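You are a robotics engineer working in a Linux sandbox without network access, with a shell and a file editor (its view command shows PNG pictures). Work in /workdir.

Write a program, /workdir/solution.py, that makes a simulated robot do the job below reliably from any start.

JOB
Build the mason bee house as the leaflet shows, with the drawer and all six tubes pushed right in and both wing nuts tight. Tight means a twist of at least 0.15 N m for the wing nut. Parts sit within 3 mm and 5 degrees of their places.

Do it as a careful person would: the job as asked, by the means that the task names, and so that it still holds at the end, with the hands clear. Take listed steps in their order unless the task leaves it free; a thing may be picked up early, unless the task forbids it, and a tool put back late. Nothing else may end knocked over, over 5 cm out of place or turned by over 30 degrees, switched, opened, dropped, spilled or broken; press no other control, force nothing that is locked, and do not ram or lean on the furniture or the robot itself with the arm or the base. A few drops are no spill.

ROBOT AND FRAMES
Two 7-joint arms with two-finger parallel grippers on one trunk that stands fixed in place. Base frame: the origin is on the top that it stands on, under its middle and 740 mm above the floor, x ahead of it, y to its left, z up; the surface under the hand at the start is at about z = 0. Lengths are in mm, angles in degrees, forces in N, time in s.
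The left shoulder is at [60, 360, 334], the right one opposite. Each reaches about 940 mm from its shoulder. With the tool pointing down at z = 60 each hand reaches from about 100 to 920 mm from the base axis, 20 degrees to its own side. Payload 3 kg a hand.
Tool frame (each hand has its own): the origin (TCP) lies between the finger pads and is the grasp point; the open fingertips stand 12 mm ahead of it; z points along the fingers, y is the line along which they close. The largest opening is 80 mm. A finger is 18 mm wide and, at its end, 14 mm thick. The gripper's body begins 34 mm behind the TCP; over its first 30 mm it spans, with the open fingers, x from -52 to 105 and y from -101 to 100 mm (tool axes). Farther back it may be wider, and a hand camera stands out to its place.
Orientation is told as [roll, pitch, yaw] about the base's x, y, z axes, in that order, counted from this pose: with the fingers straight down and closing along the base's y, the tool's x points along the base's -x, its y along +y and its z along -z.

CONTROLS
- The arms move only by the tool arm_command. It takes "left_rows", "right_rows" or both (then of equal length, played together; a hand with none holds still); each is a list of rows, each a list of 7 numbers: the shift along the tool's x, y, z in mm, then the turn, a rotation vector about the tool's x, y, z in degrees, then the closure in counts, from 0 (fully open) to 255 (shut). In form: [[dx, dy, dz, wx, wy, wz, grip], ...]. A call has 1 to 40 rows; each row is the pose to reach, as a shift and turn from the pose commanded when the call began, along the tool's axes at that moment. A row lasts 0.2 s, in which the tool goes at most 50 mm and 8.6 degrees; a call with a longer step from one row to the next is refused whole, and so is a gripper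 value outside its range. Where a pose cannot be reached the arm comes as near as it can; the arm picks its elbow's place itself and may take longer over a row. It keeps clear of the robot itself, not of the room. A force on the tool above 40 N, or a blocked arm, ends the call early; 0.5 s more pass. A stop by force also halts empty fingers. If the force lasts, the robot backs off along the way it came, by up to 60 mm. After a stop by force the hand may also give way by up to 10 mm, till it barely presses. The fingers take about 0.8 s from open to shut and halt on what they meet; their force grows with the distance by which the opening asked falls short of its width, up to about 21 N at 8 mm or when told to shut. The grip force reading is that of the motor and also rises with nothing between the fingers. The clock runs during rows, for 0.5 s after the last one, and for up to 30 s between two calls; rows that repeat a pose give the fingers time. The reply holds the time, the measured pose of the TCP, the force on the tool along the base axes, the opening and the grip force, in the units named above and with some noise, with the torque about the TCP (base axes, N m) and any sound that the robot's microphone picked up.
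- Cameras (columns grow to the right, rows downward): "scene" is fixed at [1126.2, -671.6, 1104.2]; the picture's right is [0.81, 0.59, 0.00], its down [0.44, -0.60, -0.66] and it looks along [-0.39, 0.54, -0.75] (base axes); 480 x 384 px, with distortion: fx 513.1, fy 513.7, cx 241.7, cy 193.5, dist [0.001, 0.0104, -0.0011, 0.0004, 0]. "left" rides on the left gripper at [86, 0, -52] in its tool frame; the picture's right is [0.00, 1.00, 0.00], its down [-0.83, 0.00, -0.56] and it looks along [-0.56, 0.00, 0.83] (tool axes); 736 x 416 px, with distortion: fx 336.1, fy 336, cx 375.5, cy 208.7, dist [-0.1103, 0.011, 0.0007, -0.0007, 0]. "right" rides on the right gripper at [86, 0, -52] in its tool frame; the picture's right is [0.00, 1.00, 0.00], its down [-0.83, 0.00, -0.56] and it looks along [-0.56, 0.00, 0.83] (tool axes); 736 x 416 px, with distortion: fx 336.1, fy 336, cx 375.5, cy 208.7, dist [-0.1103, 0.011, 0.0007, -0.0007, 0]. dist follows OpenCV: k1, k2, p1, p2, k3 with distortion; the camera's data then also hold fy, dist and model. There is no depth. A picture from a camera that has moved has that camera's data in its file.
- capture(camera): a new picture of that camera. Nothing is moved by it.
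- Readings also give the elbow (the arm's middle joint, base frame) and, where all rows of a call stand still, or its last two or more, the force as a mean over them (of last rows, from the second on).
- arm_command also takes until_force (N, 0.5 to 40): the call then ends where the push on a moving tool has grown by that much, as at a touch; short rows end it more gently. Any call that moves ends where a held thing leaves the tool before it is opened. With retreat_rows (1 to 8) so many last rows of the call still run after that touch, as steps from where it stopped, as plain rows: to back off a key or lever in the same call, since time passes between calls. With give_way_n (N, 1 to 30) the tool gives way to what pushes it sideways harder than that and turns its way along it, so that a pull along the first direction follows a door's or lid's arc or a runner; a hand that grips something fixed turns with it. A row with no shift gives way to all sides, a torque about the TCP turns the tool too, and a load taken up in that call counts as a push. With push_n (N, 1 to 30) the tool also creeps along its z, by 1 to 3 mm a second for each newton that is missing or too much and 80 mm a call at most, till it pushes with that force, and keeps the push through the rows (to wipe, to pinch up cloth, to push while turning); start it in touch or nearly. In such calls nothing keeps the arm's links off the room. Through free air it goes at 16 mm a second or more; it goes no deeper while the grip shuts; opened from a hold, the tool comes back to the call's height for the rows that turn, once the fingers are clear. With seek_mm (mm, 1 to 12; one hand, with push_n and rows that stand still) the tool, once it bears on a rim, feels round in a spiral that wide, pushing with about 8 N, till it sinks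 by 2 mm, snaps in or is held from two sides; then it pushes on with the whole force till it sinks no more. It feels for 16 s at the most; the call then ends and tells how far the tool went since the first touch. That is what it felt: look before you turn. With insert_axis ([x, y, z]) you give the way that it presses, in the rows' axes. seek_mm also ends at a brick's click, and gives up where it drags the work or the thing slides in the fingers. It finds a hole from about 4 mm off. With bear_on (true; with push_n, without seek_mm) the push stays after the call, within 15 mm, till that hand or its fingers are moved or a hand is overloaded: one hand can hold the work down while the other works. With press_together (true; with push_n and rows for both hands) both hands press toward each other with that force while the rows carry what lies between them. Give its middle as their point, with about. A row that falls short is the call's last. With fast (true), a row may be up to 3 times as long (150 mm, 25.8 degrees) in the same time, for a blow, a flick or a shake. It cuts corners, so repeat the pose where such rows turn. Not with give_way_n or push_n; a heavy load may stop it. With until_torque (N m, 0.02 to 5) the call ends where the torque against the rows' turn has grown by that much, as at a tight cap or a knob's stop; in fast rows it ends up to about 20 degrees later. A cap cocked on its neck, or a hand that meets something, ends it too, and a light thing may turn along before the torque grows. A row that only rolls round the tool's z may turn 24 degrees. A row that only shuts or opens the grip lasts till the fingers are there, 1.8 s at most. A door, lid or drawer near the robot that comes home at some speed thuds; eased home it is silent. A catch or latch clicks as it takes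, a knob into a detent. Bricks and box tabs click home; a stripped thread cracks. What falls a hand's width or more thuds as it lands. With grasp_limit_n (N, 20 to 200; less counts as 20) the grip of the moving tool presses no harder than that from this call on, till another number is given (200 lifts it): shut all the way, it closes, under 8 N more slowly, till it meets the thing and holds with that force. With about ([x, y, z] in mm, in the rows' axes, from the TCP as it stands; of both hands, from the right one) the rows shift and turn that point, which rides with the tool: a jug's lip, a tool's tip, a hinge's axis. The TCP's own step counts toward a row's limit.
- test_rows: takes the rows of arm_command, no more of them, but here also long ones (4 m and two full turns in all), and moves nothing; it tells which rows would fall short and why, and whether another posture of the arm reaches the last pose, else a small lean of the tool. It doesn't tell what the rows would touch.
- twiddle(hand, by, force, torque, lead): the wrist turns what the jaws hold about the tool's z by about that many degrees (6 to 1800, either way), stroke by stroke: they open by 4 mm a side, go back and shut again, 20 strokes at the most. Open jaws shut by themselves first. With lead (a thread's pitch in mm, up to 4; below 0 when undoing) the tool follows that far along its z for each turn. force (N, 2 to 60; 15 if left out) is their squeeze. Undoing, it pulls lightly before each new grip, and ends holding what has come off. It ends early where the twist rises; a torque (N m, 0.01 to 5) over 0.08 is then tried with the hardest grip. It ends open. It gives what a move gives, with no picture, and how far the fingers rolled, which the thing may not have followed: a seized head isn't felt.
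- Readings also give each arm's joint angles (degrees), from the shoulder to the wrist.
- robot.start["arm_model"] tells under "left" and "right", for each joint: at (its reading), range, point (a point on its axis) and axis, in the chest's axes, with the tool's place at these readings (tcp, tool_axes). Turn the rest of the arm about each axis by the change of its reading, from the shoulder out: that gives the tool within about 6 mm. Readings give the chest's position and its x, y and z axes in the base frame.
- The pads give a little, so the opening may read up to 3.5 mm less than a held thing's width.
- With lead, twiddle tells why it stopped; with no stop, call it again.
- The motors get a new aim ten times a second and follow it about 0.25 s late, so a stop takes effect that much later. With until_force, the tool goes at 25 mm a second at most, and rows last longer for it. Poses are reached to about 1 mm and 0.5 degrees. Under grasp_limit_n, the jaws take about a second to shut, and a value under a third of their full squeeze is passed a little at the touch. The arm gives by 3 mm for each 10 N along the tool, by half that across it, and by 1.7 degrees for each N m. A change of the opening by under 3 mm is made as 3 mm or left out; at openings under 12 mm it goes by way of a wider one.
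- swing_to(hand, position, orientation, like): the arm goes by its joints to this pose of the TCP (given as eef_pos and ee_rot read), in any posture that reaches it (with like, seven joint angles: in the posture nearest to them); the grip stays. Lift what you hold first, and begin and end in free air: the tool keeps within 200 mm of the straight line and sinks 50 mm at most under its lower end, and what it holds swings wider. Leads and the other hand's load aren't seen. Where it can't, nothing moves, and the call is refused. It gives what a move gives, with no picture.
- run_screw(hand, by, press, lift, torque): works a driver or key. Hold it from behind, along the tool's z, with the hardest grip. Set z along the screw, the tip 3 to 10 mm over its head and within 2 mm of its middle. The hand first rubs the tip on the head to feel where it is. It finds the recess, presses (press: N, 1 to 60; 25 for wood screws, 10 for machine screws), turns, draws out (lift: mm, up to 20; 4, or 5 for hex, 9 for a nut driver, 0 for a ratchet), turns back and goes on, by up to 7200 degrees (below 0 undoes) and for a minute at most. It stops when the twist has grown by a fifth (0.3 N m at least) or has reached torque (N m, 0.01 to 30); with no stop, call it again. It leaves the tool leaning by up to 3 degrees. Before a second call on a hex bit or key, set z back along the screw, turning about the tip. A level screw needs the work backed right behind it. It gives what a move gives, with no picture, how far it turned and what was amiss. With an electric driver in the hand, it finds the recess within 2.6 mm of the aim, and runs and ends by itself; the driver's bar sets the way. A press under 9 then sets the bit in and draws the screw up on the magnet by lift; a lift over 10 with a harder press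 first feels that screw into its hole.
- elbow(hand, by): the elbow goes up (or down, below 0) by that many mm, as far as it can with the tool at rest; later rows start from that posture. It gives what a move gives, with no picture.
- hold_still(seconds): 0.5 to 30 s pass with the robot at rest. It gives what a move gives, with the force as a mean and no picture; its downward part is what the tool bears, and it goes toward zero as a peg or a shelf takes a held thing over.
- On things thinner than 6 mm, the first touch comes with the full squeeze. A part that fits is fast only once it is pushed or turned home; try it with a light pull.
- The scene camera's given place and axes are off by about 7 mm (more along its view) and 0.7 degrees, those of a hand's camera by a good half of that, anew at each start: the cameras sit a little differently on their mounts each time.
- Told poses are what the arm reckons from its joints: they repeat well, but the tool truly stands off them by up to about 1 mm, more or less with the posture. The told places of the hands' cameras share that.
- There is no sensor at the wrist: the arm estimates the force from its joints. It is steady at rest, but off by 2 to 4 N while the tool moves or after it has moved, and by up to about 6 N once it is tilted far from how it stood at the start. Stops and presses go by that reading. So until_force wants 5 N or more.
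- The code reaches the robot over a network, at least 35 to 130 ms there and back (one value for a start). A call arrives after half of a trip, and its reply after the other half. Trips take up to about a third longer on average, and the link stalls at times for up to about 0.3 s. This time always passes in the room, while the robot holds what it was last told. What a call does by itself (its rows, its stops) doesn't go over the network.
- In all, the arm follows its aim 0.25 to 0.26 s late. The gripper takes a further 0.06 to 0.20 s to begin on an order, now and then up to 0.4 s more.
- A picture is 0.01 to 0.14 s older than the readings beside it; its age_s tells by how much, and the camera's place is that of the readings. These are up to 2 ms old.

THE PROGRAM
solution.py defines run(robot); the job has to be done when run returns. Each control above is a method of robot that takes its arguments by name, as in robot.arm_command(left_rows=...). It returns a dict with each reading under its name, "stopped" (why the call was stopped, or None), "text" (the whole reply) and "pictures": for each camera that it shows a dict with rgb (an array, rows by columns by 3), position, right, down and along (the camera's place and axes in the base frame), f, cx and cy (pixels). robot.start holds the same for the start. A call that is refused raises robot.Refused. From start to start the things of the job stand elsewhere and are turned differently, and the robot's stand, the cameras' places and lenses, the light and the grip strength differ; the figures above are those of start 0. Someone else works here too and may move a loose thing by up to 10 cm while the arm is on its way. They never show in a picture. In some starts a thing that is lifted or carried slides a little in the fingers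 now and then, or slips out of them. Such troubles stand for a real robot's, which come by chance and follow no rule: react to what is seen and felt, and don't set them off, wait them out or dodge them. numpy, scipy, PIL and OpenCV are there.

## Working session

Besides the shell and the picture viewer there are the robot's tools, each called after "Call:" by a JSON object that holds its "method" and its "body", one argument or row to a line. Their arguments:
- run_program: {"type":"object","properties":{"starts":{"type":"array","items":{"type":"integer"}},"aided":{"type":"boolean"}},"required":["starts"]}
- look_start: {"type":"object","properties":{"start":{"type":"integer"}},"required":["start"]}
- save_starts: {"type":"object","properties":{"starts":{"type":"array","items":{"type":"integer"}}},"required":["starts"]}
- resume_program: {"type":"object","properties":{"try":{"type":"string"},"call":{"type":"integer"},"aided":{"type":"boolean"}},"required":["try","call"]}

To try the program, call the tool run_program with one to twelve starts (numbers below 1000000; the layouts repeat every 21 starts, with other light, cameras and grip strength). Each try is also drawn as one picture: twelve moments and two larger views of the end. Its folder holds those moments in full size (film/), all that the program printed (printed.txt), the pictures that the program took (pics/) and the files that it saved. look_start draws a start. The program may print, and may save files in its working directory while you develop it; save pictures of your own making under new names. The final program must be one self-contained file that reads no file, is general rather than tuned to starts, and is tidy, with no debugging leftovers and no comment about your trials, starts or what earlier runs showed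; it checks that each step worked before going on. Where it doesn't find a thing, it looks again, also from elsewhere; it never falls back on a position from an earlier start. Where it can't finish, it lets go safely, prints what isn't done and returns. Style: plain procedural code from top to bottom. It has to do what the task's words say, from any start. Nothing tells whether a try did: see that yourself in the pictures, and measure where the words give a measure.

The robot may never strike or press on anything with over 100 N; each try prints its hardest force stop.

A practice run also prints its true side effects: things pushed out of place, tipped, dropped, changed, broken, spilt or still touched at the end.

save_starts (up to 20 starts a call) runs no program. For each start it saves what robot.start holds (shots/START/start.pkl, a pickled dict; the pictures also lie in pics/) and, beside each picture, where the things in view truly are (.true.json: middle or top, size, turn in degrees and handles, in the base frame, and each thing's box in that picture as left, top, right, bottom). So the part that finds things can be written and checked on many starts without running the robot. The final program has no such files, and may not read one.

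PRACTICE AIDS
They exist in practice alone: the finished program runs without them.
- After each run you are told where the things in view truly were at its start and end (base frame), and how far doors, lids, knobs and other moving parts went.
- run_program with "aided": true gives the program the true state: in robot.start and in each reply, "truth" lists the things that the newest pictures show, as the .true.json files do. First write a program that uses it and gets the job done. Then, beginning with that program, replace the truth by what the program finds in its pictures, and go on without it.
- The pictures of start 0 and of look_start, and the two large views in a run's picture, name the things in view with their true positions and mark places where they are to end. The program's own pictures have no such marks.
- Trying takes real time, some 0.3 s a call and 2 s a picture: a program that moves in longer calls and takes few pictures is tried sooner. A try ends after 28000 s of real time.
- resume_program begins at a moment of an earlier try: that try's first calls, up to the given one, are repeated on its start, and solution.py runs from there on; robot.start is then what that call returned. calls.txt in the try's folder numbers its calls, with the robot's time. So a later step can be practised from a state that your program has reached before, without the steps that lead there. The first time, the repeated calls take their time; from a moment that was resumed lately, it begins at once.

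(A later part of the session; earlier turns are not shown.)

```bash
cd /workdir && cat src/f_look.py src/g_hand.py
```

```text
# ---------------------------------------------------------------- looking round

AREA = (430, 0), (370, 560)
OVERVIEW = (470, 230, 180), (480, 200, 90), (480, 170, -90)
SECOND_OVERVIEW = (380, 330, 180), (420, 60, 135), (560, 260, 135)
# how a load may have slid: along the tool's x and z, and turned about its y
SLIDES = [(0, 0, 0), (0, 6, 0), (6, 0, 0), (-6, 0, 0)] + [(0, 0, tilt) for tilt in (-10, 10, -22, 22, -34, 34, -46, -60)]


def overviews(spots):
    """Views of the whole table. Each free hand takes its camera to the spots on its own side."""
    views = []
    for hand, side in zip(HANDS, (1, -1)):
        if not busy(hand):
            open_to(hand, 80)
            for x, y, heading in spots:
                pose = aimed(heading * side, 24)
                pose[:3, 3] = (x, y * side, 440) - pose[:3, :3] @ CAMERA[:3, 3]
                if travel(hand, pose):
                    views.append(look(hand))
            park(hand)
    return views


def in_sight(spot, tool, width):
    """Whether no tall thing stands between a hand's camera and a square of some width round a spot."""
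    points = spot + patch((-0.5, 0.5), (-0.5, 0.5), 0) * width
    eye = (tool @ CAMERA)[:3, 3]
    return not any(hidden(apply(inverse(PLACE[n]), points), apply(inverse(PLACE[n]), eye), shape_of(n)["solid"], 0).any()
                   for n in ("shell", "roof", "block", "guard", "leaflet") if n in PLACE)


def views_round(spot, distance=380, count=3):
    """Views of a spot from several sides, taken by a free hand. Beside a wall, only the spot itself need show."""
    views = []
    for width in (30, 0):
        for hand in sorted(HANDS, key=lambda h: np.linalg.norm(ROBOT[h]["points"][0] - spot)):
            if busy(hand) or len(views) > 1:
                continue
            open_to(hand, 80)
            for farther, lean in ((0, 0), (40, -15), (110, -25)):
                for heading in (180, 60, -60, 120, -120, 0):
                    pose = view_pose(aimed(heading, lean), spot, distance + farther)
                    safe = not SLOTS or pose[2, 3] > 320 or in_area(apply(pose, HAND_SKIN), 150).all()
                    if (safe and len(views) < count and all(apart(pose, view["tool"])[1] > 50 for view in views)
                            and in_sight(spot, pose, width) and passable(hand, [pose], 80, room=15) and travel(hand, pose)):
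                        views.append(look(hand))
    return views


def search(name, views, centre, reach):
    """Finds a thing in the views at hand, else from nearer by, else in new views of the whole table."""
    if views:
        if find(views, name, centre, reach):
            return True
        centre = candidates(views, name, centre, reach, 1)[0][0][:2, 3]
    if find(views_round(np.r_[centre, 30]), name, centre, (170, 170)):
        return True
    return find(overviews(OVERVIEW + SECOND_OVERVIEW), name, *AREA)


def check_boards(views):
    """Notes where the boards lie now, as far as the views show them. They are loose, and a finger can drag them."""
    for name in BOARDS if views else ():
        pose, score = fit(views, name, PLACE[name], reaches=(16, 12, 8, 5, 3, 2, 2))
        if score > 0.85 and apart(pose, PLACE[name])[0] > 2.5:
            PLACE[name] = pose
    PLACE["rack"] = PLACE["tube board"]


def topple(name):
    """Pushes over a nut that stands on the tips of its wings. Tells whether a hand got to it."""
    for hand, (local, width, opening), pose in takings(name, topplings(name)):
        open_to(hand, opening)
        if travel(hand, raised(pose @ local, 55)):
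            glide(hand, pose @ local, 4, until_force=8)
            open_to(hand, width)
            glide(hand, raised(pose @ local, 55), 8)
            return True
    return False


def nut_near(name, spot, reach=14, tries=3):
    """Looks from nearby whether a nut stands or lies near a spot. One that is upside down is toppled and sought anew."""
    views = views_round(spot + (0, 0, 8), 190, 2)
    check_boards(views)
    for view in views if spot[2] > 20 else ():
        still_there(view, "roof")
    if not (views and nut_at(views, name, spot, reach, (0, 4, 8) if spot[2] > 20 and reach < 50 else (0,))):
        return False
    if tries and lean_of(PLACE[name]) > 160 and topple(name):
        return nut_near(name, np.r_[PLACE.pop(name)[:2, 3], spot[2]], 30, tries - 1)
    return True


def nut_among(name, views, centre, reach, count=3, margin=130):
    """Looks for a nut at the most striking spots in some views."""
    check_boards(views)
    return bool(views) and any(nut_near(name, spot) for spot in nut_spots(views, centre, reach, count, margin))


def find_again(name):
    """Looks for a thing where it last was, then farther and farther away."""
    if name not in NUTS:
        return search(name, [], middle_of(name)[:2], None)
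    if name in PLACE:
        spot = np.r_[middle_of(name)[:2], floor_of(name)]
        del PLACE[name]
        if nut_near(name, spot, 25) or spot[2] < 20 and nut_among(name, views_round(spot), spot[:2], (170, 170)):
            return True
    if "roof" in FITTED and nut_near(name, apply(PLACE["roof"], (0, 0, 10)), 100):
        return True
    return (nut_among(name, overviews(OVERVIEW + SECOND_OVERVIEW), *AREA, 4)
            or any(nut_among(name, views_round(middle_of("shell") + apply(turn(0, 0, way), (130, 0, -70))),
                             middle_of("shell")[:2], (220, 220), 2) for way in range(0, 360, 90))
            or nut_among(name, overviews(OVERVIEW + SECOND_OVERVIEW), *AREA, 10, 300))


def survey():
    """Finds everything on the table, and how the cameras sit on their mounts."""
    views = overviews(OVERVIEW)
    for hand in HANDS:
        WHITE[hand] = table_tint([view for view in views if view["hand"] == hand])
    for name in ("shell", "roof", "block", "drawer"):
        PLACE[name] = candidates(views, name, *AREA, 1)[0][0]
    PLACE.update(adjust(views, PLACE, (5, 5, 2, 2, 2, 3), (12, 12, 8, 5, 3, 2, 2), HANDS))
    PLACE.update(adjust(views, PLACE, (5, 5, 2, 2, 2, 3), (8, 8, 5, 3, 2, 2), HANDS, pads=True))
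    if not all(search(name, views, *AREA) for name in ("leaflet", "shell", "roof", "guard", "block", "drawer", *TUBES)):
        return False
    tubes = np.median([middle_of(name) for name in TUBES], 0)
    strays = [name for name in TUBES if np.linalg.norm(middle_of(name) - tubes) > 150]
    if not (all(search(name, views, tubes[:2], (130, 130)) for name in strays)
            and search("tube board", views, tubes[:2], (130, 130))
            and search("roof board", views, middle_of("guard")[:2], (190, 190))):
        return False
    if apply(inverse(PLACE["tube board"]), tubes)[1] > 0:
        PLACE["tube board"] = PLACE["tube board"] @ turn(0, 0, 180)
    PLACE["rack"], PLACE["stand"] = PLACE["tube board"], PLACE["guard"]
    SLOTS.extend(sorted((PLACE[name] for name in TUBES), key=lambda at: -apart(at, PLACE["shell"])[0]))
    PLACE.update(zip(TUBES, SLOTS))
    for name in NUTS:
        nut_among(name, views, *AREA)
    return True


def front_view(hand, distance=230):
    """A view down on the house's front, by this hand if it can get there, or None."""
    target = apply(PLACE["shell"], (0, -70, 70))
    for turns in (((90, 58), (90, 45)), ((-90, 15), (0, 25), (180, 25))):
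        for viewer in (hand, other(hand)):
            for heading, lean in turns:
                pose = view_pose(PLACE["shell"] @ aimed(heading, lean), target, distance)
                if not busy(viewer) and passable(viewer, [pose], gap_of(viewer), room=12) and travel(viewer, pose):
                    return look(viewer)
    return None


def still_there(view, name):
    """Tells whether a thing shows about where it is thought to be, and notes its exact pose."""
    if name in NUTS:
        return nut_at([view], name, np.r_[middle_of(name)[:2], floor_of(name)], 7)
    before, tilt = (levelled(name), 0.03) if name == "shell" else (PLACE[name], 0.3)

    def rated(start, reaches):
        pose = adjust([view], {name: start}, (10, 10, 0.3, tilt, tilt, 10), reaches)[name]
        score = alignment(view, *shown_edges(view, name, pose), np.zeros((1, 3)), 0.7)[0]
        return score - 0.006 * apart(before, pose)[0], pose

    score, pose = rated(before, (12, 8, 5, 3, 2, 2))
    if score < 0.62 or apart(before, pose)[0] > 3:
        fits = [rated(start, (5, 3, 2, 2)) for start in sweep(view, name, before)]
        score, pose = max([(score, pose), *fits], key=lambda entry: entry[0])
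    if score < 0.27 or agreement([view], name, pose) < 0.45:
        return False
    put(name, pose)
    return True


def check_house(hand):
    """Notes where the house stands now, looking for it if need be. Gives a view of its front, or None."""
    top = "roof" if "roof" in FITTED else "shell"
    for _ in range(2):
        view = front_view(hand)
        if view and still_there(view, top):
            return view
        if not find_again(top):
            break
    return None


def still_held(view, freedom=(3, 3, 3, 3, 3, 3)):
    """Tells whether the hand's load shows in its fingers, and notes how it sits there.

    A tube's far end is out of sight, so the tube is taken to be pitched as before unless it has clearly drooped.
    The guard's lower end is told from the slot next to it by its colour.
    """
    name, grasp = HELD[view["hand"]]
    fits = []
    for x, z, tilt in SLIDES[:1] if name in NUTS else SLIDES:
        start = view["tool"] @ shift(x, 0, z) @ turn(0, tilt, 0) @ grasp
        fits.append(fit([view], name, start, freedom, (5, 3, 2, 2) if name in NUTS else (12, 8, 5, 3, 2, 2)))
        if fits[-1][1] > 0.75:
            break
    pose, score = max(fits, key=lambda entry: entry[1])
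    if name in TUBES and abs(apply(inverse(view["tool"] @ grasp) @ pose, (0, 60, 0))[2]) < 3.2:
        pose = fit([view], name, view["tool"] @ grasp, (3, 3, 0.01, 0.01, 3, 3), (5, 3, 2, 2))[0]
    elif len(fits) > 1:
        pose, score = fit([view], name, pose, freedom, (8, 5, 3, 2, 2))
    if name == "guard":
        pose = fit([hues_of(view)], name, pose, (3, 1, 0.1, 1, 3, 0.01), (10, 6, 4, 2))[0]
    if score > 0.45:
        HELD[view["hand"]] = name, inverse(view["tool"]) @ pose
    return score > 0.45


def by_mouth(view, name, home):
    """The pose of a tube that sticks in the block, found by its mouth, which is greyer than its wall. Or None."""
    outs = np.arange(-4, 45, 0.25)[:, None, None] * (0, -1, 0)
    greys = []
    for radii in ((1, 2, 3, 4), (6.5, 7.5)):
        pixels = project(view, apply(home, np.vstack([ring_edges((0, -60, 0), 1, r)[0] for r in radii]) + outs))
        greys.append(sample(view["tint"], pixels).mean(1) @ (-1, 1))
    score = greys[0] - greys[1]
    for twin in set(TUBES) & set(FITTED) - {name}:
        score[np.linalg.norm(pixels.mean(1) - project(view, apply(PLACE[twin], (0, -60, 0))), axis=1) < 7] = 0
    return home @ shift(*outs[score.argmax(), 0]) if score.max() > 0.2 else None


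def by_edges(view, name, home):
    """The pose of a part on its way into the house, or None."""
    way = way_in(name)
    freedom = (*(0.6 + 2.4 * np.abs(way)), 0.3, 0.3, 0.3) if way[1] else (1.5, 1.5, 3, 2, 2, 1)
    starts = [home @ shift(*-out * way) for out in range(0, 46 if way[1] else 23, 3)]
    pose, score = max((fit([view], name, start, freedom, (4, 2, 2)) for start in starts), key=lambda entry: entry[1])
    return pose if score >= 0.5 else None


def short_of_home(view, name, home):
    """How far a part in the house is from its home along its way in, or None if it doesn't show there."""
    home = PLACE["shell"] @ home
    pose = (by_mouth if name in TUBES else by_edges)(view, name, home)
    if pose is None:
        return None
    PLACE[name] = pose
    corners = shape_of(name)["skin"]
    return ((corners - apply(inverse(home) @ pose, corners)) @ way_in(name)).max()


# ---------------------------------------------------------------- handling

def take(hand, name, grasp):
    """Takes hold of a thing, after a last look from just above it."""
    local, width, opening = grasp
    open_to(hand, opening)
    if not travel(hand, raised(PLACE[name] @ local, 55)) or not still_there(look(hand), name):
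        return False
    goal = PLACE[name] @ local
    if not passable(hand, [raised(goal, 28), goal], opening, (name,), 1, 0.5):
        return False
    settle(hand, raised(goal, 28))
    low = name in NUTS and lean_of(PLACE[name]) > 45
    glide(hand, raised(goal, 2 * low), 4, until_force=12)
    if arrived(hand, raised(goal, 2 * low), 2.5):
        if low:
            glide(hand, raised(goal, -7), 1, until_force=7)
            glide(hand, raised(tool_of(hand), 0.5))
        open_to(hand, 0)
        if width - 5 < gap_of(hand) < opening - 4:
            TAKEN[hand] = tool_of(hand), opening, PLACE[name]
            HELD[hand] = name, inverse(tool_of(hand)) @ PLACE.pop(name)
            return True
        open_to(hand, opening)
        if name in NUTS:
            BLOCKED.append((hand, goal))
    glide(hand, raised(goal, 55))
    return False


def carried(hand, pose):
    """The tool's pose that gives its load this pose."""
    return pose @ inverse(HELD[hand][1])


def let_go(hand, opening):
    """Opens the fingers and lifts them clear."""
    name, grasp = HELD.pop(hand)
    put(name, tool_of(hand) @ grasp)
    open_to(hand, opening)
    tool = tool_of(hand)
    glide(hand, shift(*-25 * PLACE[name][:3, 1]) @ tool if name in TUBES else raised(tool, 45), 15)


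def move(name, goal, hand, grasp, lift):
    """Lifts a thing a little, or not at all, and sets it down at another pose."""
    if not take(hand, name, grasp):
        return False
    glide(hand, raised(tool_of(hand), lift), 8)
    start, end = tool_of(hand) @ HELD[hand][1], raised(goal, lift)
    length, angle = apart(start, end)
    shares = eased(int(max(length / (15 if lift else 5), angle / 5)) + 2)
    fine = holds(hand) and play(hand, [carried(hand, between(start, end, share)) for share in shares])
    if holds(hand):
        glide(hand, raised(tool_of(hand), -lift), 4, until_force=15)
        let_go(hand, grasp[2])
    if fine:
        put(name, goal)
    return still_there(look(hand), name) and fine


def arrange(name, need):
    """Moves a thing, if it has to be moved for a need to be met. A nut in a cramped spot is first got into the open."""
    for spare in (6, 4, 3):
        if need(spare):
            return True
        plan = plan_place(name, need, moving_grasps(name))
        if plan is None and name in NUTS:
            plan = plan_place(name, lambda more: in_reach(name, more // 2 + 3), rough_grasps(name))
        if plan is None or all(np.less(apart(PLACE[name], plan[0]), (4, 3))):
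            break
        if not move(name, *plan) and not find_again(name):
            return False
    return bool(need(3))


def arrange_house(rider, need):
    """Arranges the house, together with a part that is in or on it but not yet home."""
    FITTED[rider] = inverse(PLACE["shell"]) @ PLACE[rider]
    arrange("roof" if "roof" in FITTED else "shell", need)
    del FITTED[rider]


def aim(hand, slack):
    """Takes a look at the load and the shell. Tells whether both show, and the load has slid by less than the slack."""
    name, before = HELD[hand]
    view = look(hand)
    if not still_held(view) or name != "roof" and not still_there(view, "shell"):
        return False
    if name in TUBES:
        put("shell", levelled("shell"))
    points = shape_of(name)["skin"]
    return np.linalg.norm(apply(before, points) - apply(HELD[hand][1], points), axis=1).max() < slack


def line_up(hand, name, home):
    """Takes the load to the start of its way in, after a look from above that. Tells whether it can go on."""
    if not (travel(hand, carried(hand, raised(way_of(name, home)[0], 22))) and holds(hand) and aim(hand, np.inf)):
        return False
    tools = [carried(hand, pose) for pose in way_of(name, home)]
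    return passable(hand, tools, TAKEN[hand][1], ("shell",), 1, 1) and glide(hand, tools[0], 8)


def depth_of(hand, home):
    """How far the hand's load has entered the house."""
    name, grasp = HELD[hand]
    return (inverse(on_way(name, home, 0)) @ tool_of(hand) @ grasp)[:3, 3] @ way_in(name)


def enter(hand, name, home, nudge):
    """Takes the load along its way into the house. Tells whether it got to where it is let go."""
    if not (settle(hand, carried(hand, on_way(name, home, -5) @ nudge)) and aim(hand, 7)
            and settle(hand, carried(hand, on_way(name, home, -4) @ nudge))
            and glide(hand, carried(hand, on_way(name, home, 8) @ nudge), 1.6, until_force=7)
            and aim(hand, 7) and depth_of(hand, home) > 5):
        return False
    end = carried(hand, way_of(name, home)[1] @ between(np.eye(4), nudge, 0.5))
    glide(hand, end, 5, until_force=12)
    return apart(tool_of(hand), end)[0] < 16


def bring(hand, name, home):
    """Brings the load into the house, trying a little aside where it doesn't enter."""
    way = way_in(name)
    for x, y in ((0, 0), (0, 0), (0, 1), (0, -1), (1, 0), (-1, 0)):
        if not line_up(hand, name, home):
            break
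        if enter(hand, name, home, shift(*(np.cross((1, 0, 0), way) * y + (x, 0, 0)) * (1.4 if way[1] else 0.8))):
            return True
        back = max(depth_of(hand, home), -10) + (40 if name in TUBES else 16)
        glide(hand, shift(*-back * on_way(name, home, 0)[:3, :3] @ way) @ tool_of(hand), 6)
        if not holds(hand):
            break
    return False


def holds(hand):
    """Whether the hand still has its load. If not, it is noted as lying below, and the hand goes up."""
    if hand in HELD and gap_of(hand) < 1.5:
        name, grasp = HELD.pop(hand)
        pose = tool_of(hand) @ grasp
        roofed = "roof" in FITTED and (np.abs(apply(inverse(PLACE["roof"]), pose[:3, 3])[:2]) < 95).all()
        put(name, flat(*pose[:2, 3], PLACE["roof"][2, 3] + 10 if roofed else ground_at(pose[:3, 3]), yaw_of(pose)))
        glide(hand, raised(tool_of(hand), 80), 15)
    return hand in HELD


def put_back(hand):
    """Sets a load that the hand still has down where it was taken. A drooping tube is set on its far end first."""
    if holds(hand):
        tool, opening, stood = TAKEN[hand]
        first = tool
        if HELD[hand][0] in TUBES:
            x, y, z = apply(stood, (0, 60, 0)) - apply(tool @ HELD[hand][1], (0, 60, 0))
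            first = shift(x, y, max(z, 0)) @ tool
        if not travel(hand, raised(first, 45)) and park(hand):
            travel(hand, raised(first, 45))
        if holds(hand):
            glide(hand, raised(tool_of(hand), first[2, 3] - tool_of(hand)[2, 3]), 3, until_force=8)
            if first is not tool and apart(tool_of(hand), first)[0] < 15:
                glide(hand, tool, 3, until_force=8)
                HELD[hand] = HELD[hand][0], inverse(tool) @ stood
            let_go(hand, opening)


def build_in(name, home):
    """Takes a part and brings it into the house. Gives the hand that did it, or None."""
    for _ in range(7):
        if not any(arrange(thing, lambda spare: plan_part(name, home, max(spare - 4, 2))) for thing in (name, "shell")):
            if not (arrange("shell", lambda spare: in_reach(name, spare // 3)) and find_again(name)):
                return None
            continue
        hand, grasp, PLACE[name] = best_plan(name, home)
        if name == "roof" and not check_house(hand):
            return None
        if take(hand, name, grasp):
            glide(hand, raised(tool_of(hand), 30), 8)
            for again in (True, False):
                if holds(hand) and still_held(look(hand)) and bring(hand, name, home):
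                    let_go(hand, grasp[2])
                    if kind_of(name) not in PUSHES or still_there(look(hand), name):
                        return hand
                if not (again and holds(hand) and park(hand) and check_house(other(hand))):
                    break
            put_back(hand)
        if hand in HELD:
            return None
        if fell_in(hand, name, home):
            return hand
        if not find_again(name):
            return None
    return None


def fell_in(hand, name, home):
    """Whether a part that was lost next to its place in the house is there."""
    if np.linalg.norm(middle_of(name)[:2] - apply(PLACE["shell"] @ home, shape_of(name)["middle"])[:2]) > 60:
        return False
    stood = PLACE.pop(name)
    view = check_house(hand)
    if view and short_of_home(view, name, home) is not None:
        return True
    PLACE[name] = stood
    return False


def back_up(hand, home, postures):
    """Sets a hand's shut fingers behind the shell, if there is room for that."""
    pose = plan_backing(hand, home, postures)
    if pose is not None:
        open_to(hand, 0)
        if travel(hand, pose @ shift(0, 0, -25), alone=False):
            HOLDING.add(hand)
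            glide(hand, pose, 5, until_force=8)


def release(hand):
    if hand in HOLDING:
        glide(hand, tool_of(hand) @ shift(0, 0, -35), 8)
        HOLDING.remove(hand)


def push_in(hand, name, home, force):
    """Pushes a part in with shut fingers; for a firm push the other hand backs the house. Gives how far short it stays."""
    arrange_house(name, lambda spare: plan_push(name, home, spare=max(spare - 4, 2)))
    plan = plan_push(name, home, (hand, other(hand))) or plan_push(name, home, spare=2)
    if plan is None:
        return None
    hand, goal = plan
    way = (PLACE["shell"] @ home)[:3, 1]
    out = max((PLACE["shell"] @ home)[:3, 3] @ way - PLACE[name][:3, 3] @ way, 0)
    open_to(hand, 0)
    if not travel(hand, shift(*-way * (out + 10)) @ goal):
        return None
    if force > 15:
        back_up(other(hand), home, [joints_of(hand), solve(hand, goal, spare=2)])
    glide(hand, shift(*way * (1.5 + 0.75 * force * busy(other(hand)))) @ goal, 2, until_force=force)
    view = look(hand)
    PLACE[name] = PLACE["shell"] @ home
    seen = still_there(view, "shell")
    short = PUSHES[kind_of(name)][0][1] - apply(inverse(PLACE["shell"] @ home) @ view["tool"], FINGER_EDGE[:3, 3])[1]
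    PLACE[name] = PLACE["shell"] @ home @ shift(0, -max(short, 0), 0)
    glide(hand, shift(*-way * 30) @ tool_of(hand), 8)
    release(other(hand))
    return short if seen and (force <= 15 or check_house(hand)) else None


def press_down(hand, name, force):
    """Presses on the top of a part with shut fingers."""
    top = PLACE[name] @ shift(0, 0, shape_of(name)["high"][2] + 12)
    for heading in range(0, 360, 45):
        pose = top @ aimed(heading, 0)
        if passable(hand, [raised(pose, 30), raised(pose, 2)], 0, (name,)):
            open_to(hand, 0)
            if travel(hand, raised(pose, 15)):
                glide(hand, raised(pose, -25), 2, until_force=force)
                glide(hand, raised(tool_of(hand), 40))
            return


def seat(hand, name, home):
    """Brings a part in the house home and checks that, by where the push on it ends or by sight."""
    for force in (12, 24, 30, 30):
        if kind_of(name) in PUSHES:
            short = push_in(hand, name, home, force)
        else:
            if force > 15:
                press_down(hand, name, force)
            view = look(hand) if name == "roof" else check_house(hand)
            short = view and short_of_home(view, name, home)
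        if short is None:
            check_house(hand)
        elif short < SLACK[kind_of(name)]:
            seen = inverse(PLACE["shell"]) @ PLACE[name]
            FITTED[name] = flat(*seen[:2, 3], home[2, 3], yaw_of(seen)) if name == "block" else home
            put("shell", PLACE["shell"])
            return True
    return False


def install(name, home):
    hand = build_in(name, home)
    return bool(hand) and seat(hand, name, home)
```

```bash
cd /workdir && cat src/h_nuts.py src/z_run.py; cat dev/hooks.py dev/main.py dev/lib.py
```

```text
# ---------------------------------------------------------------- the wing nuts

def clear_site(name):
    """Moves a nut that lies where the house is built to a spot where it can be taken."""
    if name in PLACE and not off_site(name):
        arrange(name, lambda spare: off_site(name) and any(takings(name, nut_grasps(name))))


def clear_for(name):
    """Moves a nut to where it can be taken and stood up once the roof is on."""
    return ((name in PLACE or find_again(name))
            and arrange(name, lambda spare: supposing({"roof": HOMES["roof"]}, 0, plan_standing, name, spare)))


def slide_away(name, stud):
    """Slides the house away from a nut, if it can be to where a stud stays in reach."""
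    before = apart(PLACE["shell"], PLACE[name])[0]
    arrange("roof", lambda spare: apart(PLACE["shell"], PLACE[name])[0] > before + 5 * spare
            and (spare < 4 or stud_in_reach(stud, 2)))


def stand_up(name):
    """Stands a nut on the roof."""
    plan = plan_standing(name)
    if plan is None or not take(plan[0], name, plan[1]):
        return
    hand, grasp, goal = plan
    ledge = inverse(PLACE["roof"]) @ goal
    glide(hand, raised(tool_of(hand), 45), 8)
    if holds(hand) and travel(hand, carried(hand, raised(goal, 30))) and holds(hand):
        if still_there(look(hand), "roof"):
            goal = carried(hand, PLACE["roof"] @ ledge)
            settle(hand, raised(goal, 5))
            glide(hand, raised(goal, -0.5), 1.5, until_force=6)
            let_go(hand, grasp[2])
    put_back(hand)


def steady(hand, stud, postures):
    """Presses down on the roof with shut fingers and keeps pressing, clear of the other arm's postures."""
    open_to(hand, 0)
    for pose in (pose for spare in (7, 2) for pose in steadyings(hand, stud, postures, spare)):
        if travel(hand, raised(pose, 25), alone=False):
            HOLDING.add(hand)
            glide(hand, raised(pose, 5), 10)
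            glide(hand, raised(pose, -4), 1.5, until_force=6)
            order("arm_command", **{hand + "_rows": [[0, 0, 0, 0, 0, 0, GRIP[hand]]] * 8},
                  push_n=15, insert_axis=(-tool_of(hand)[2, :3]).tolist(), bear_on=True)
            return


def roll(hand, angle, step=12, **options):
    """Turns the tool about its own axis."""
    rows = [[0, 0, 0, 0, 0, float(angle * share), GRIP[hand]] for share in eased(int(abs(angle) / step) + 2)]
    return order("arm_command", **{hand + "_rows": rows}, **options)


def rolled(hand, start):
    """How far the tool has turned about its own axis from a pose: -90 to 270 degrees."""
    return wrap(yaw_of(inverse(start) @ tool_of(hand)) - 90) + 90


def over(hand, start, stud, height):
    """The tool's pose, turned like the start, that has the held nut's base at a height above a stud's foot."""
    pose = start.copy()
    pose[:3, 3] = apply(stud, (0, 0, height)) - start[:3, :3] @ HELD[hand][1][:3, 3]
    return pose


def aim_nut(hand, stud):
    """Takes a look at the nut in the hand and at the roof. Gives the stud's pose, or None."""
    view = look(hand)
    if not still_held(view, (0.3, 2, 3, 0.1, 0.1, 3)) or not still_there(view, "roof"):
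        return None
    return fit([view], "stud", PLACE["roof"] @ stud, (1, 1, 0.05, 0.1, 0.1, 1), (5, 3, 2, 2))[0]


def set_on(hand, stud, start, postures):
    """Sets the nut in the hand on a stud and gives it the first half turn, while the other hand steadies the house."""
    if not travel(hand, over(hand, start, PLACE["roof"] @ stud, 35)) or aim_nut(hand, stud) is None:
        return False
    steady(other(hand), stud, postures)
    settle(hand, over(hand, start, PLACE["roof"] @ stud, 19))
    seen = aim_nut(hand, stud)
    if seen is None:
        return False
    settle(hand, over(hand, start, seen, 13))
    glide(hand, over(hand, start, seen, 5), 1, until_force=5)
    if (tool_of(hand) @ HELD[hand][1])[2, 3] - seen[2, 3] > 8:
        order("arm_command", **{hand + "_rows": [[0, 0, 0, 0, 0, 0, GRIP[hand]]] * 2}, push_n=6, seek_mm=4)
    roll(hand, 180, push_n=5)
    name, grasp = HELD.pop(hand)
    put(name, tool_of(hand) @ grasp)
    open_to(hand, 42)
    return True


def seen_on(hand, name, stud, start, height):
    """Looks at the roof from two sides with open fingers. Tells whether the nut is on the stud, below this height."""
    views = []
    for angle in (180, 0):
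        roll(hand, angle - rolled(hand, start), 20)
        views.append(look(hand))
        still_there(views[-1], "roof")
    foot = apply(PLACE["roof"], stud[:3, 3])
    return (nut_at(views, name, foot, 3, range(-2, 10)) and lean_of(PLACE[name]) < 5
            and PLACE[name][2, 3] - foot[2] < height)


def twist_of(hand):
    """The torque against a turn to the right about the tool's axis."""
    return -tool_of(hand)[:3, 2] @ ROBOT["now"][hand + "_wrist_torque"]


def strain_of(twists):
    """By how much the latest twists together have been clearly above the usual one."""
    return np.cumsum(np.array(twists[::-1]) - np.median(twists) - 0.2).max()


def stroke(hand, start, twists):
    """Turns a nut on by half a turn. Tells whether it came tight: the twist stays high, or its wings pry the fingers."""
    open_to(hand, 0)
    loose, careful = gap_of(hand), 1
    for _ in range(35):
        left = 180 - rolled(hand, start)
        if left < 3:
            break
        if careful or strain_of(twists) > 0:
            roll(hand, min(6, left))
            careful = max(careful - 1, 0)
        elif not roll(hand, left, until_torque=0.3):
            careful = 5
        twists.append(twist_of(hand))
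        if strain_of(twists) > 0.6 or gap_of(hand) > loose + 1.2:
            return True
    return False


def turn_down(hand, name, stud, start):
    """Turns a nut that sits on a stud down till it is tight. Turns of the open fingers first show what no twist reads as."""
    if not seen_on(hand, name, stud, start, 9):
        return False
    twists = []
    for _ in range(7):
        roll(hand, 6)
        twists.append(twist_of(hand))
    start, top = start.copy(), apply(PLACE["roof"], stud[:3, 3])[2]
    for count in range(20):
        start[:3, 3] = *PLACE[name][:2, 3], top + max(15, 19 - count / 2)
        roll(hand, -rolled(hand, start), 20)
        glide(hand, start)
        tight = stroke(hand, start, twists)
        open_to(hand, 42)
        if tight:
            return seen_on(hand, name, stud, start, 2)
    return False


def plan_screwing(name, stud):
    """A hand and a grasp for an upright nut, where the turning starts and the arm's postures in it, or None."""
    for spare in (7, 2) if lean_of(PLACE[name]) < 45 else ():
        for hand, grasp, _ in takings(name, hub_grasps(name)):
            plan = without(name, plan_turning, stud, hand, spare)
            if plan:
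                return hand, grasp, *plan
    return None


def on_stud(name, stud):
    """Whether a nut sits upright on a stud, below its tip."""
    x, y, z = apply(inverse(PLACE["roof"] @ stud), PLACE[name][:3, 3])
    return np.hypot(x, y) < 7 and z < 8 and lean_of(PLACE[name]) < 5


def turn_on(name, stud):
    """Turns a nut that already sits on a stud down, with either hand. Tells whether it came tight."""
    for hand in hands_for(name):
        plan = plan_turning(stud, hand, 2)
        if plan:
            open_to(hand, 42)
            if travel(hand, raised(plan[0], 25)):
                steady(other(hand), stud, plan[1])
                return let_off(hand, turn_down(hand, name, stud, plan[0]))
    return False


def let_off(hand, outcome):
    """Takes both hands off the roof, and passes the outcome of their work on."""
    glide(hand, raised(tool_of(hand), 40), 10)
    release(other(hand))
    put_back(hand)
    return outcome


def put_on(name, stud):
    """Takes an upright nut to a stud and turns it down. Tells whether it came tight.

    A lying nut is only stood up, and from one that can't be got at the house is slid away.
    """
    plan = plan_screwing(name, stud)
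    if plan is None:
        if clear_for(name):
            stand_up(name)
        elif name in PLACE:
            slide_away(name, stud)
        return False
    hand, grasp, start, postures = plan
    if not take(hand, name, grasp):
        return False
    glide(hand, raised(tool_of(hand), 45), 8)
    return let_off(hand, gap_of(hand) < 15 and set_on(hand, stud, start, postures) and turn_down(hand, name, stud, start))


def screw_on(name, stud):
    """Screws a nut on a stud and tightens it."""
    for _ in range(9):
        if not find_again(name):
            return False
        if floor_of(name) > 20:
            arrange_house(name, lambda spare: without(name, stud_in_reach, stud, max(spare - 4, 2)))
        if turn_on(name, stud) if on_stud(name, stud) else put_on(name, stud):
            FITTED[name] = FITTED["roof"] @ stud @ turn(0, 0, yaw_of(PLACE[name]) - yaw_of(PLACE["roof"]))
            check_house(HANDS[0])
            return True
    return False


# ---------------------------------------------------------------- the job

def start_up(robot):
    for table in (ROBOT, WHITE, PLACE, HELD, TAKEN, FITTED, SLOTS, HOLDING, BLOCKED):
        table.clear()
    ROBOT.update(robot=robot, now=robot.start)
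    for hand in HANDS:
        ROBOT[hand] = read_arm(robot.start, hand)
        ROBOT[hand]["parked"] = solve(hand, PARKED[hand])
        GRIP[hand], MOUNT[hand] = 0, np.eye(4)


def bring_near(name):
    """Moves a part that can't be taken by a grasp that does for building it in."""
    arrange(name, lambda spare: any(takings(name, GRASPS[name])))


def fit_drawer():
    for nut in NUTS:
        clear_site(nut)
    bring_near("drawer")
    arrange("shell", drawer_goes_in)
    return install("drawer", HOMES["drawer"])


def all_home():
    """Sees that the drawer and the tubes are still home, and pushes back what has crept out."""
    view = check_house(hands_for("drawer")[0])
    shorts = {name: view and short_of_home(view, name, FITTED[name]) for name in ("drawer", *TUBES)}
    for name, short in shorts.items():
        if short is None or short > 1.5:
            home = FITTED.pop(name)
            PLACE[name] = PLACE["shell"] @ home @ shift(0, -(short or 20), 0)
            if not seat(hands_for(name)[0], name, home):
                return False
    put("shell", PLACE["shell"])
    return True


def step(name):
    """Does the leaflet's step for a part."""
    BLOCKED.clear()
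    if name == "drawer":
        return fit_drawer()
    if name == "block":
        bring_near("block")
        arrange("shell", rest_goes_in)
    if name in TUBES:
        return install(name, FITTED["block"] @ TUBE_HOMES[TUBES.index(name)])
    if name == "guard" and not all_home():
        return False
    if name in NUTS:
        return screw_on(name, STUDS[NUTS.index(name)])
    if name == "roof":
        for nut in NUTS:
            clear_for(nut)
    return install(name, HOMES[name])


def run(robot):
    start_up(robot)
    if survey():
        for name in PARTS:
            if not step(name):
                break
    for hand in HANDS:
        release(hand)
        put_back(hand)
    for hand in HANDS:
        park(hand)
    missing = [name for name in PARTS if name not in FITTED]
    print("Not done: " + ", ".join(missing) if missing else "The bee house is built.")

import pickle, time, glob, json, os
LOG=[]
_make_view=make_view
def make_view(hand,picture,tool,gap):
    LOG.append(dict(hand=hand,picture={k:v for k,v in picture.items() if k!='rgb'},png=cv2.imencode('.png',picture['rgb'])[1],tool=tool,gap=gap,place={k:v.copy() for k,v in PLACE.items()},held=dict(HELD),mount=dict(MOUNT),white=dict(WHITE),fitted=dict(FITTED),t=ROBOT['now']['time_s'],joints={k:joints_of(k) for k in HANDS}))
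    v=_make_view(hand,picture,tool,gap); v['id']=len(LOG)-1
    return v
STATES={}; CALLS=[0]
class Counting:
    def __init__(s,r): s.r=r; s.Refused=r.Refused
    def __getattr__(s,k):
        f=getattr(s.r,k)
        def g(**a):
            CALLS[0]+=1
            try: return f(**a)
            except s.Refused as e: REFUSED[0]=str(e)[:300]; raise
        return g
def mark(tag):
    STATES[round(ROBOT['now']['time_s'],1)]=pickle.dumps((tag,GRIP,MOUNT,WHITE,PLACE,HELD,FITTED,HOLDING,TAKEN,SLOTS,{h:ROBOT[h] for h in HANDS},CALLS[0]))
    print(f"MARK {tag} call={CALLS[0]} t={ROBOT['now']['time_s']}")
def dump():
    for l in LOG:
        if 'rgb' in l['picture']:
            l['picture']=dict(l['picture']); l['png']=cv2.imencode('.png',l['picture'].pop('rgb'))[1]
    pickle.dump(LOG,open('log.pkl','wb')); pickle.dump(STATES,open('states.pkl','wb'))
def begin0(robot):
    ROBOT.update(robot=Counting(robot),now=robot.start)
    t=round(robot.start['time_s'],1)
    if t>1:
        for f in sorted(glob.glob('/workdir/runs/*/states.pkl'))[::-1]:
            S=pickle.load(open(f,'rb')); k=[k for k in S if abs(k-t)<0.6]
            if k:
                tag,*ds,slots,arms,CALLS[0]=pickle.loads(S[k[0]]); SLOTS.extend(slots)
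                for a,b in zip((GRIP,MOUNT,WHITE,PLACE,HELD,FITTED,HOLDING,TAKEN),ds): a.update(b)
                ROBOT.update(arms); print('resumed',tag,f); return tag
        print('NO STATE',t); raise SystemExit
    for h in HANDS: ROBOT[h]=read_arm(robot.start,h); ROBOT[h]['parked']=solve(h,PARKED[h]); GRIP[h]=0; MOUNT[h]=np.eye(4)
def show(p): return f"({p[0,3]:.1f},{p[1,3]:.1f},{p[2,3]:.1f}|{' '.join(f'{a:.1f}' for a in Rotation.from_matrix(p[:3,:3]).as_euler('xyz',degrees=True))})"
def brief(h,tag=''):
    r=ROBOT['now']
    print(tag,r[h+'_eef_pos'],r[h+'_ee_rot'],'F',r[h+'_ft_force'],'T',r[h+'_wrist_torque'],'gap',r[h+'_finger_gap'],[l[:260] for l in r['text'].split('\n') if l and not l.startswith(('left','right','chest','time','stops so'))])
_order=order; MOVES=open('moves.txt','w'); REFUSED=['']
def order(control,**a):
    ok=_order(control,**a)
    if control!='hold_still':
        h=a.get('hand') or ('left' if 'left_rows' in a else 'right'); r=ROBOT['now']
        MOVES.write(f"c{CALLS[0]} {control[:5]} {h[0]} {ok} {r[h+'_eef_pos']} {r[h+'_ee_rot']} q{np.round(r[h+'_joint angles']).astype(int).tolist()} F{r[h+'_ft_force']} g{r[h+'_finger_gap']} {np.round(a['like']).astype(int).tolist() if 'like' in a else ''} {[l[:200] for l in r['text'].split(chr(10)) if l and not l.startswith(('left','right','chest','time','stops so'))] if ok is not None else REFUSED[0]}\n"); MOVES.flush()
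    if not ok:
        h=a.get('hand') or ('left' if 'left_rows' in a else 'right'); r=ROBOT['now']
        print(f"  STOP c{CALLS[0]} {h} {r[h+'_eef_pos']} F{r[h+'_ft_force']}",str(r['stopped']).split('):')[-1][:34])
    return ok
def _wrap_fit(f,held):
    def g(view,*a):
        get=lambda: HELD[view['hand']][1] if held else PLACE[a[0]]
        b=get().copy(); ok=f(view,*a); n=HELD[view['hand']][0] if held else a[0]
        print(f"  v{view['id']} {'held ' if held else ''}{n} {'' if ok else 'LOST'}{show(inverse(b)@get())} {agreement([view],n,view['tool']@get() if held else get()):.2f}")
        return ok
    return g
still_there=_wrap_fit(still_there,False); still_held=_wrap_fit(still_held,True)
def _trace(name,only_fail=False):
    f=globals()[name]
    def g(*a,**k):
        r=f(*a,**k)
        if not only_fail or not r: print(f"{name}({','.join(x for x in a if isinstance(x,str))}) -> {bool(r)} c{CALLS[0]}")
        return r
    globals()[name]=g
for _n in ('find_again','move','press_down','enter','set_on','turn_down','seen_on','turn_on','fell_in','stand_up','topple'): _trace(_n)
_nut_at=nut_at
def nut_at(views,name,spot,reach,*a,**k):
    ok=_nut_at(views,name,spot,reach,*a,**k)
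    print(f"  v{views[0]['id']}-{views[-1]['id']} {name} r{reach}",f"{show(PLACE[name])} {nut_scores(views,name,PLACE[name],np.zeros((1,3)))[0]:.2f} {agreement(views,name,PLACE[name]):.2f}" if ok else f'NONE {np.round(spot)}')
    return ok
for _n in ('take','travel','find','survey','check_house','arrange','line_up','bring','all_home'): _trace(_n,True)
_steady=steady
def steady(h,*a):
    _steady(h,*a); print('steady',h,h in HOLDING,f"c{CALLS[0]}")
_put_back=put_back
def put_back(h):
    if h in HELD: print('put_back',h,HELD[h][0],f"c{CALLS[0]}")
    _put_back(h)
import traceback
_roll=roll
def roll(hand,angle,step=12,**o):
    ok=_roll(hand,angle,step,**o); r=ROBOT['now']
    if GRIP[hand]==255: print(f"   roll {angle:.0f} {'' if ok else 'STOP'} z{r[hand+'_eef_pos'][2]} T{twist_of(hand):.2f} gap {gap_of(hand)}",[l[:80] for l in r['text'].split('\n') if 'sound' in l] or '')
    return ok
def _val(name):
    f=globals()[name]
    def g(*a,**k):
        r=f(*a,**k); print(f"{name}({','.join(x for x in a if isinstance(x,str))}) = {r if r is None else round(float(r),1)} c{CALLS[0]}"); return r
    globals()[name]=g
_val('short_of_home')
_val('push_in')
_pb=plan_backing
def plan_backing(h,p,*a):
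    r=_pb(h,p,*a)
    if len(a)==1: print('backing',h,r is not None and show(inverse(PLACE['shell'])@r))
    return r
_holds=holds
def holds(h):
    n=HELD.get(h); r=_holds(h)
    if n and not r: print('DROPPED',n[0],show(PLACE[n[0]]),CALLS[0])
    return r
_plan_place=plan_place
def plan_place(name,need,*a):
    t=time.process_time(); r=_plan_place(name,need,*a); print(f"plan_place {name} {show(PLACE[name])} ->",r and f"{show(r[0])} {r[1]} lift {r[3]}",'%.0fs'%(time.process_time()-t)); return r
import sys
class Tee:
    def __init__(s): s.f=open('full.txt','w'); s.o=sys.stdout
    def write(s,t): s.f.write(t); s.f.flush()
    def flush(s): pass
def run(robot):
    tee=sys.stdout=Tee(); t0=time.process_time()
    parts = ["drawer", "block", *TUBES, "guard", "roof", *NUTS]
    try:
        tag=begin0(robot)
        if tag and tag!='survey': parts=parts[parts.index(tag)+1:]
        if tag or survey():
            if not tag: mark('survey')
            while parts and step(parts[0]):
                mark(parts.pop(0))
        for hand in HANDS:
            release(hand); put_back(hand)
        for hand in HANDS: park(hand)
    except Exception:
        e=traceback.format_exc(); print(e); tee.o.write(e[-400:])
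    finally:
        sys.stdout=tee.o; dump()
    print("Not done: " + ", ".join(parts) if parts else "built.", 'cpu %.0f'%(time.process_time()-t0))
import sys,pickle,glob,json,time
sys.path.insert(0,'/workdir/dev')
from sheet import sheet
for f in sorted(glob.glob('/workdir/src/[a-z]_*.py')): exec(compile(open(f).read(),f,'exec'))
def load(run):
    L=pickle.load(open(f'/workdir/runs/{run}/log.pkl','rb'))
    for l in L:
        l['picture']['rgb']=cv2.imdecode(l['png'],1)
    return L
def views_of(L):
    out=[]
    for l in L:
        v=make_view(l['hand'],l['picture'],l['tool'],l['gap']); v['rgb']=l['picture']['rgb']; out.append(v)
    return out
for h in HANDS: MOUNT[h]=np.eye(4)
def show(p): return f"({p[0,3]:.1f},{p[1,3]:.1f},{p[2,3]:.1f}|{' '.join(f'{a:.1f}' for a in Rotation.from_matrix(p[:3,:3]).as_euler('xyz',degrees=True))})"
exec(open('/workdir/dev/truth.py').read())
def truth(start):
    th=[]
    for f in glob.glob(f'/workdir/shots/{start%21}/pics/*.true.json'): th+=json.load(open(f))['things']
    return true_places(th)
def draw(v,poses,scale=1,crop=None,col=(255,0,255)):
    im=cv2.resize(v['rgb'],None,fx=scale,fy=scale,interpolation=cv2.INTER_CUBIC) if scale!=1 else v['rgb'].copy()
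    for n,p in poses.items():
        pts,_=shown_edges(v,n,p)
        for x,y in (project(v,pts)+0.5)*scale-0.5:
            cv2.circle(im,(int(round(x)),int(round(y))),0 if scale<2 else 1,col,-1)
    if crop is not None:
        x,y,w,h=[int(c*scale) for c in crop]; x=max(0,min(x,im.shape[1]-w)); y=max(0,min(y,im.shape[0]-h)); im=im[y:y+h,x:x+w]
    return im
def setup(start):
    st=pickle.load(open(f'/workdir/shots/{start}/start.pkl','rb'))
    ROBOT['now']=dict(st); PLACE.clear(); FITTED.clear(); HELD.clear()
    for h,s in zip(HANDS,(1,-1)):
        ROBOT[h]=read_arm(st,h); ROBOT[h]['parked']=ROBOT['now'][h+'_joint angles']=solve(h,PARKED[h])
    PLACE.update(truth(start))
    PLACE.setdefault('leaflet',flat(280,0,0,90)@RECLINED)
    if 'tube board' not in PLACE:
        c=np.mean([middle_of(n) for n in TUBES],0); PLACE['tube board']=flat(*c[:2],0,yaw_of(PLACE['tube 1']))@shift(0,88,0)
    PLACE['rack']=PLACE['tube board']
def ctx(l):
    PLACE.clear(); PLACE.update(l['place']); HELD.clear(); HELD.update(l['held']); MOUNT.update(l['mount']); WHITE.update(l['white']); FITTED.clear(); FITTED.update(l['fitted'])
def overlay(L,i,names=None,**k):
    l=L[i]; ctx(l); v=views_of([l])[0]; P={n:p for n,p in PLACE.items() if n not in BOARDS+('leaflet','rack') and (names is None or n in names)}
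    if l['hand'] in HELD: n,g=HELD[l['hand']]; P[n]=l['tool']@g
    return draw(v,P,**k)
def state(run,i):
    """log + arms of a run, with the state at view i"""
    L=load(run); st=pickle.loads(list(pickle.load(open(f'/workdir/runs/{run}/states.pkl','rb')).values())[0])
    setup(0); ROBOT.update(st[-2]); ctx(L[i]); h=L[i]['hand']
    for k in HANDS: ROBOT['now'][k+'_joint angles']=ROBOT[k]['parked']
    ROBOT['now'][h+'_joint angles']=solve(h,L[i]['tool'],spare=0); ROBOT['now'][h+'_finger_gap']=L[i]['gap']
    return L
```

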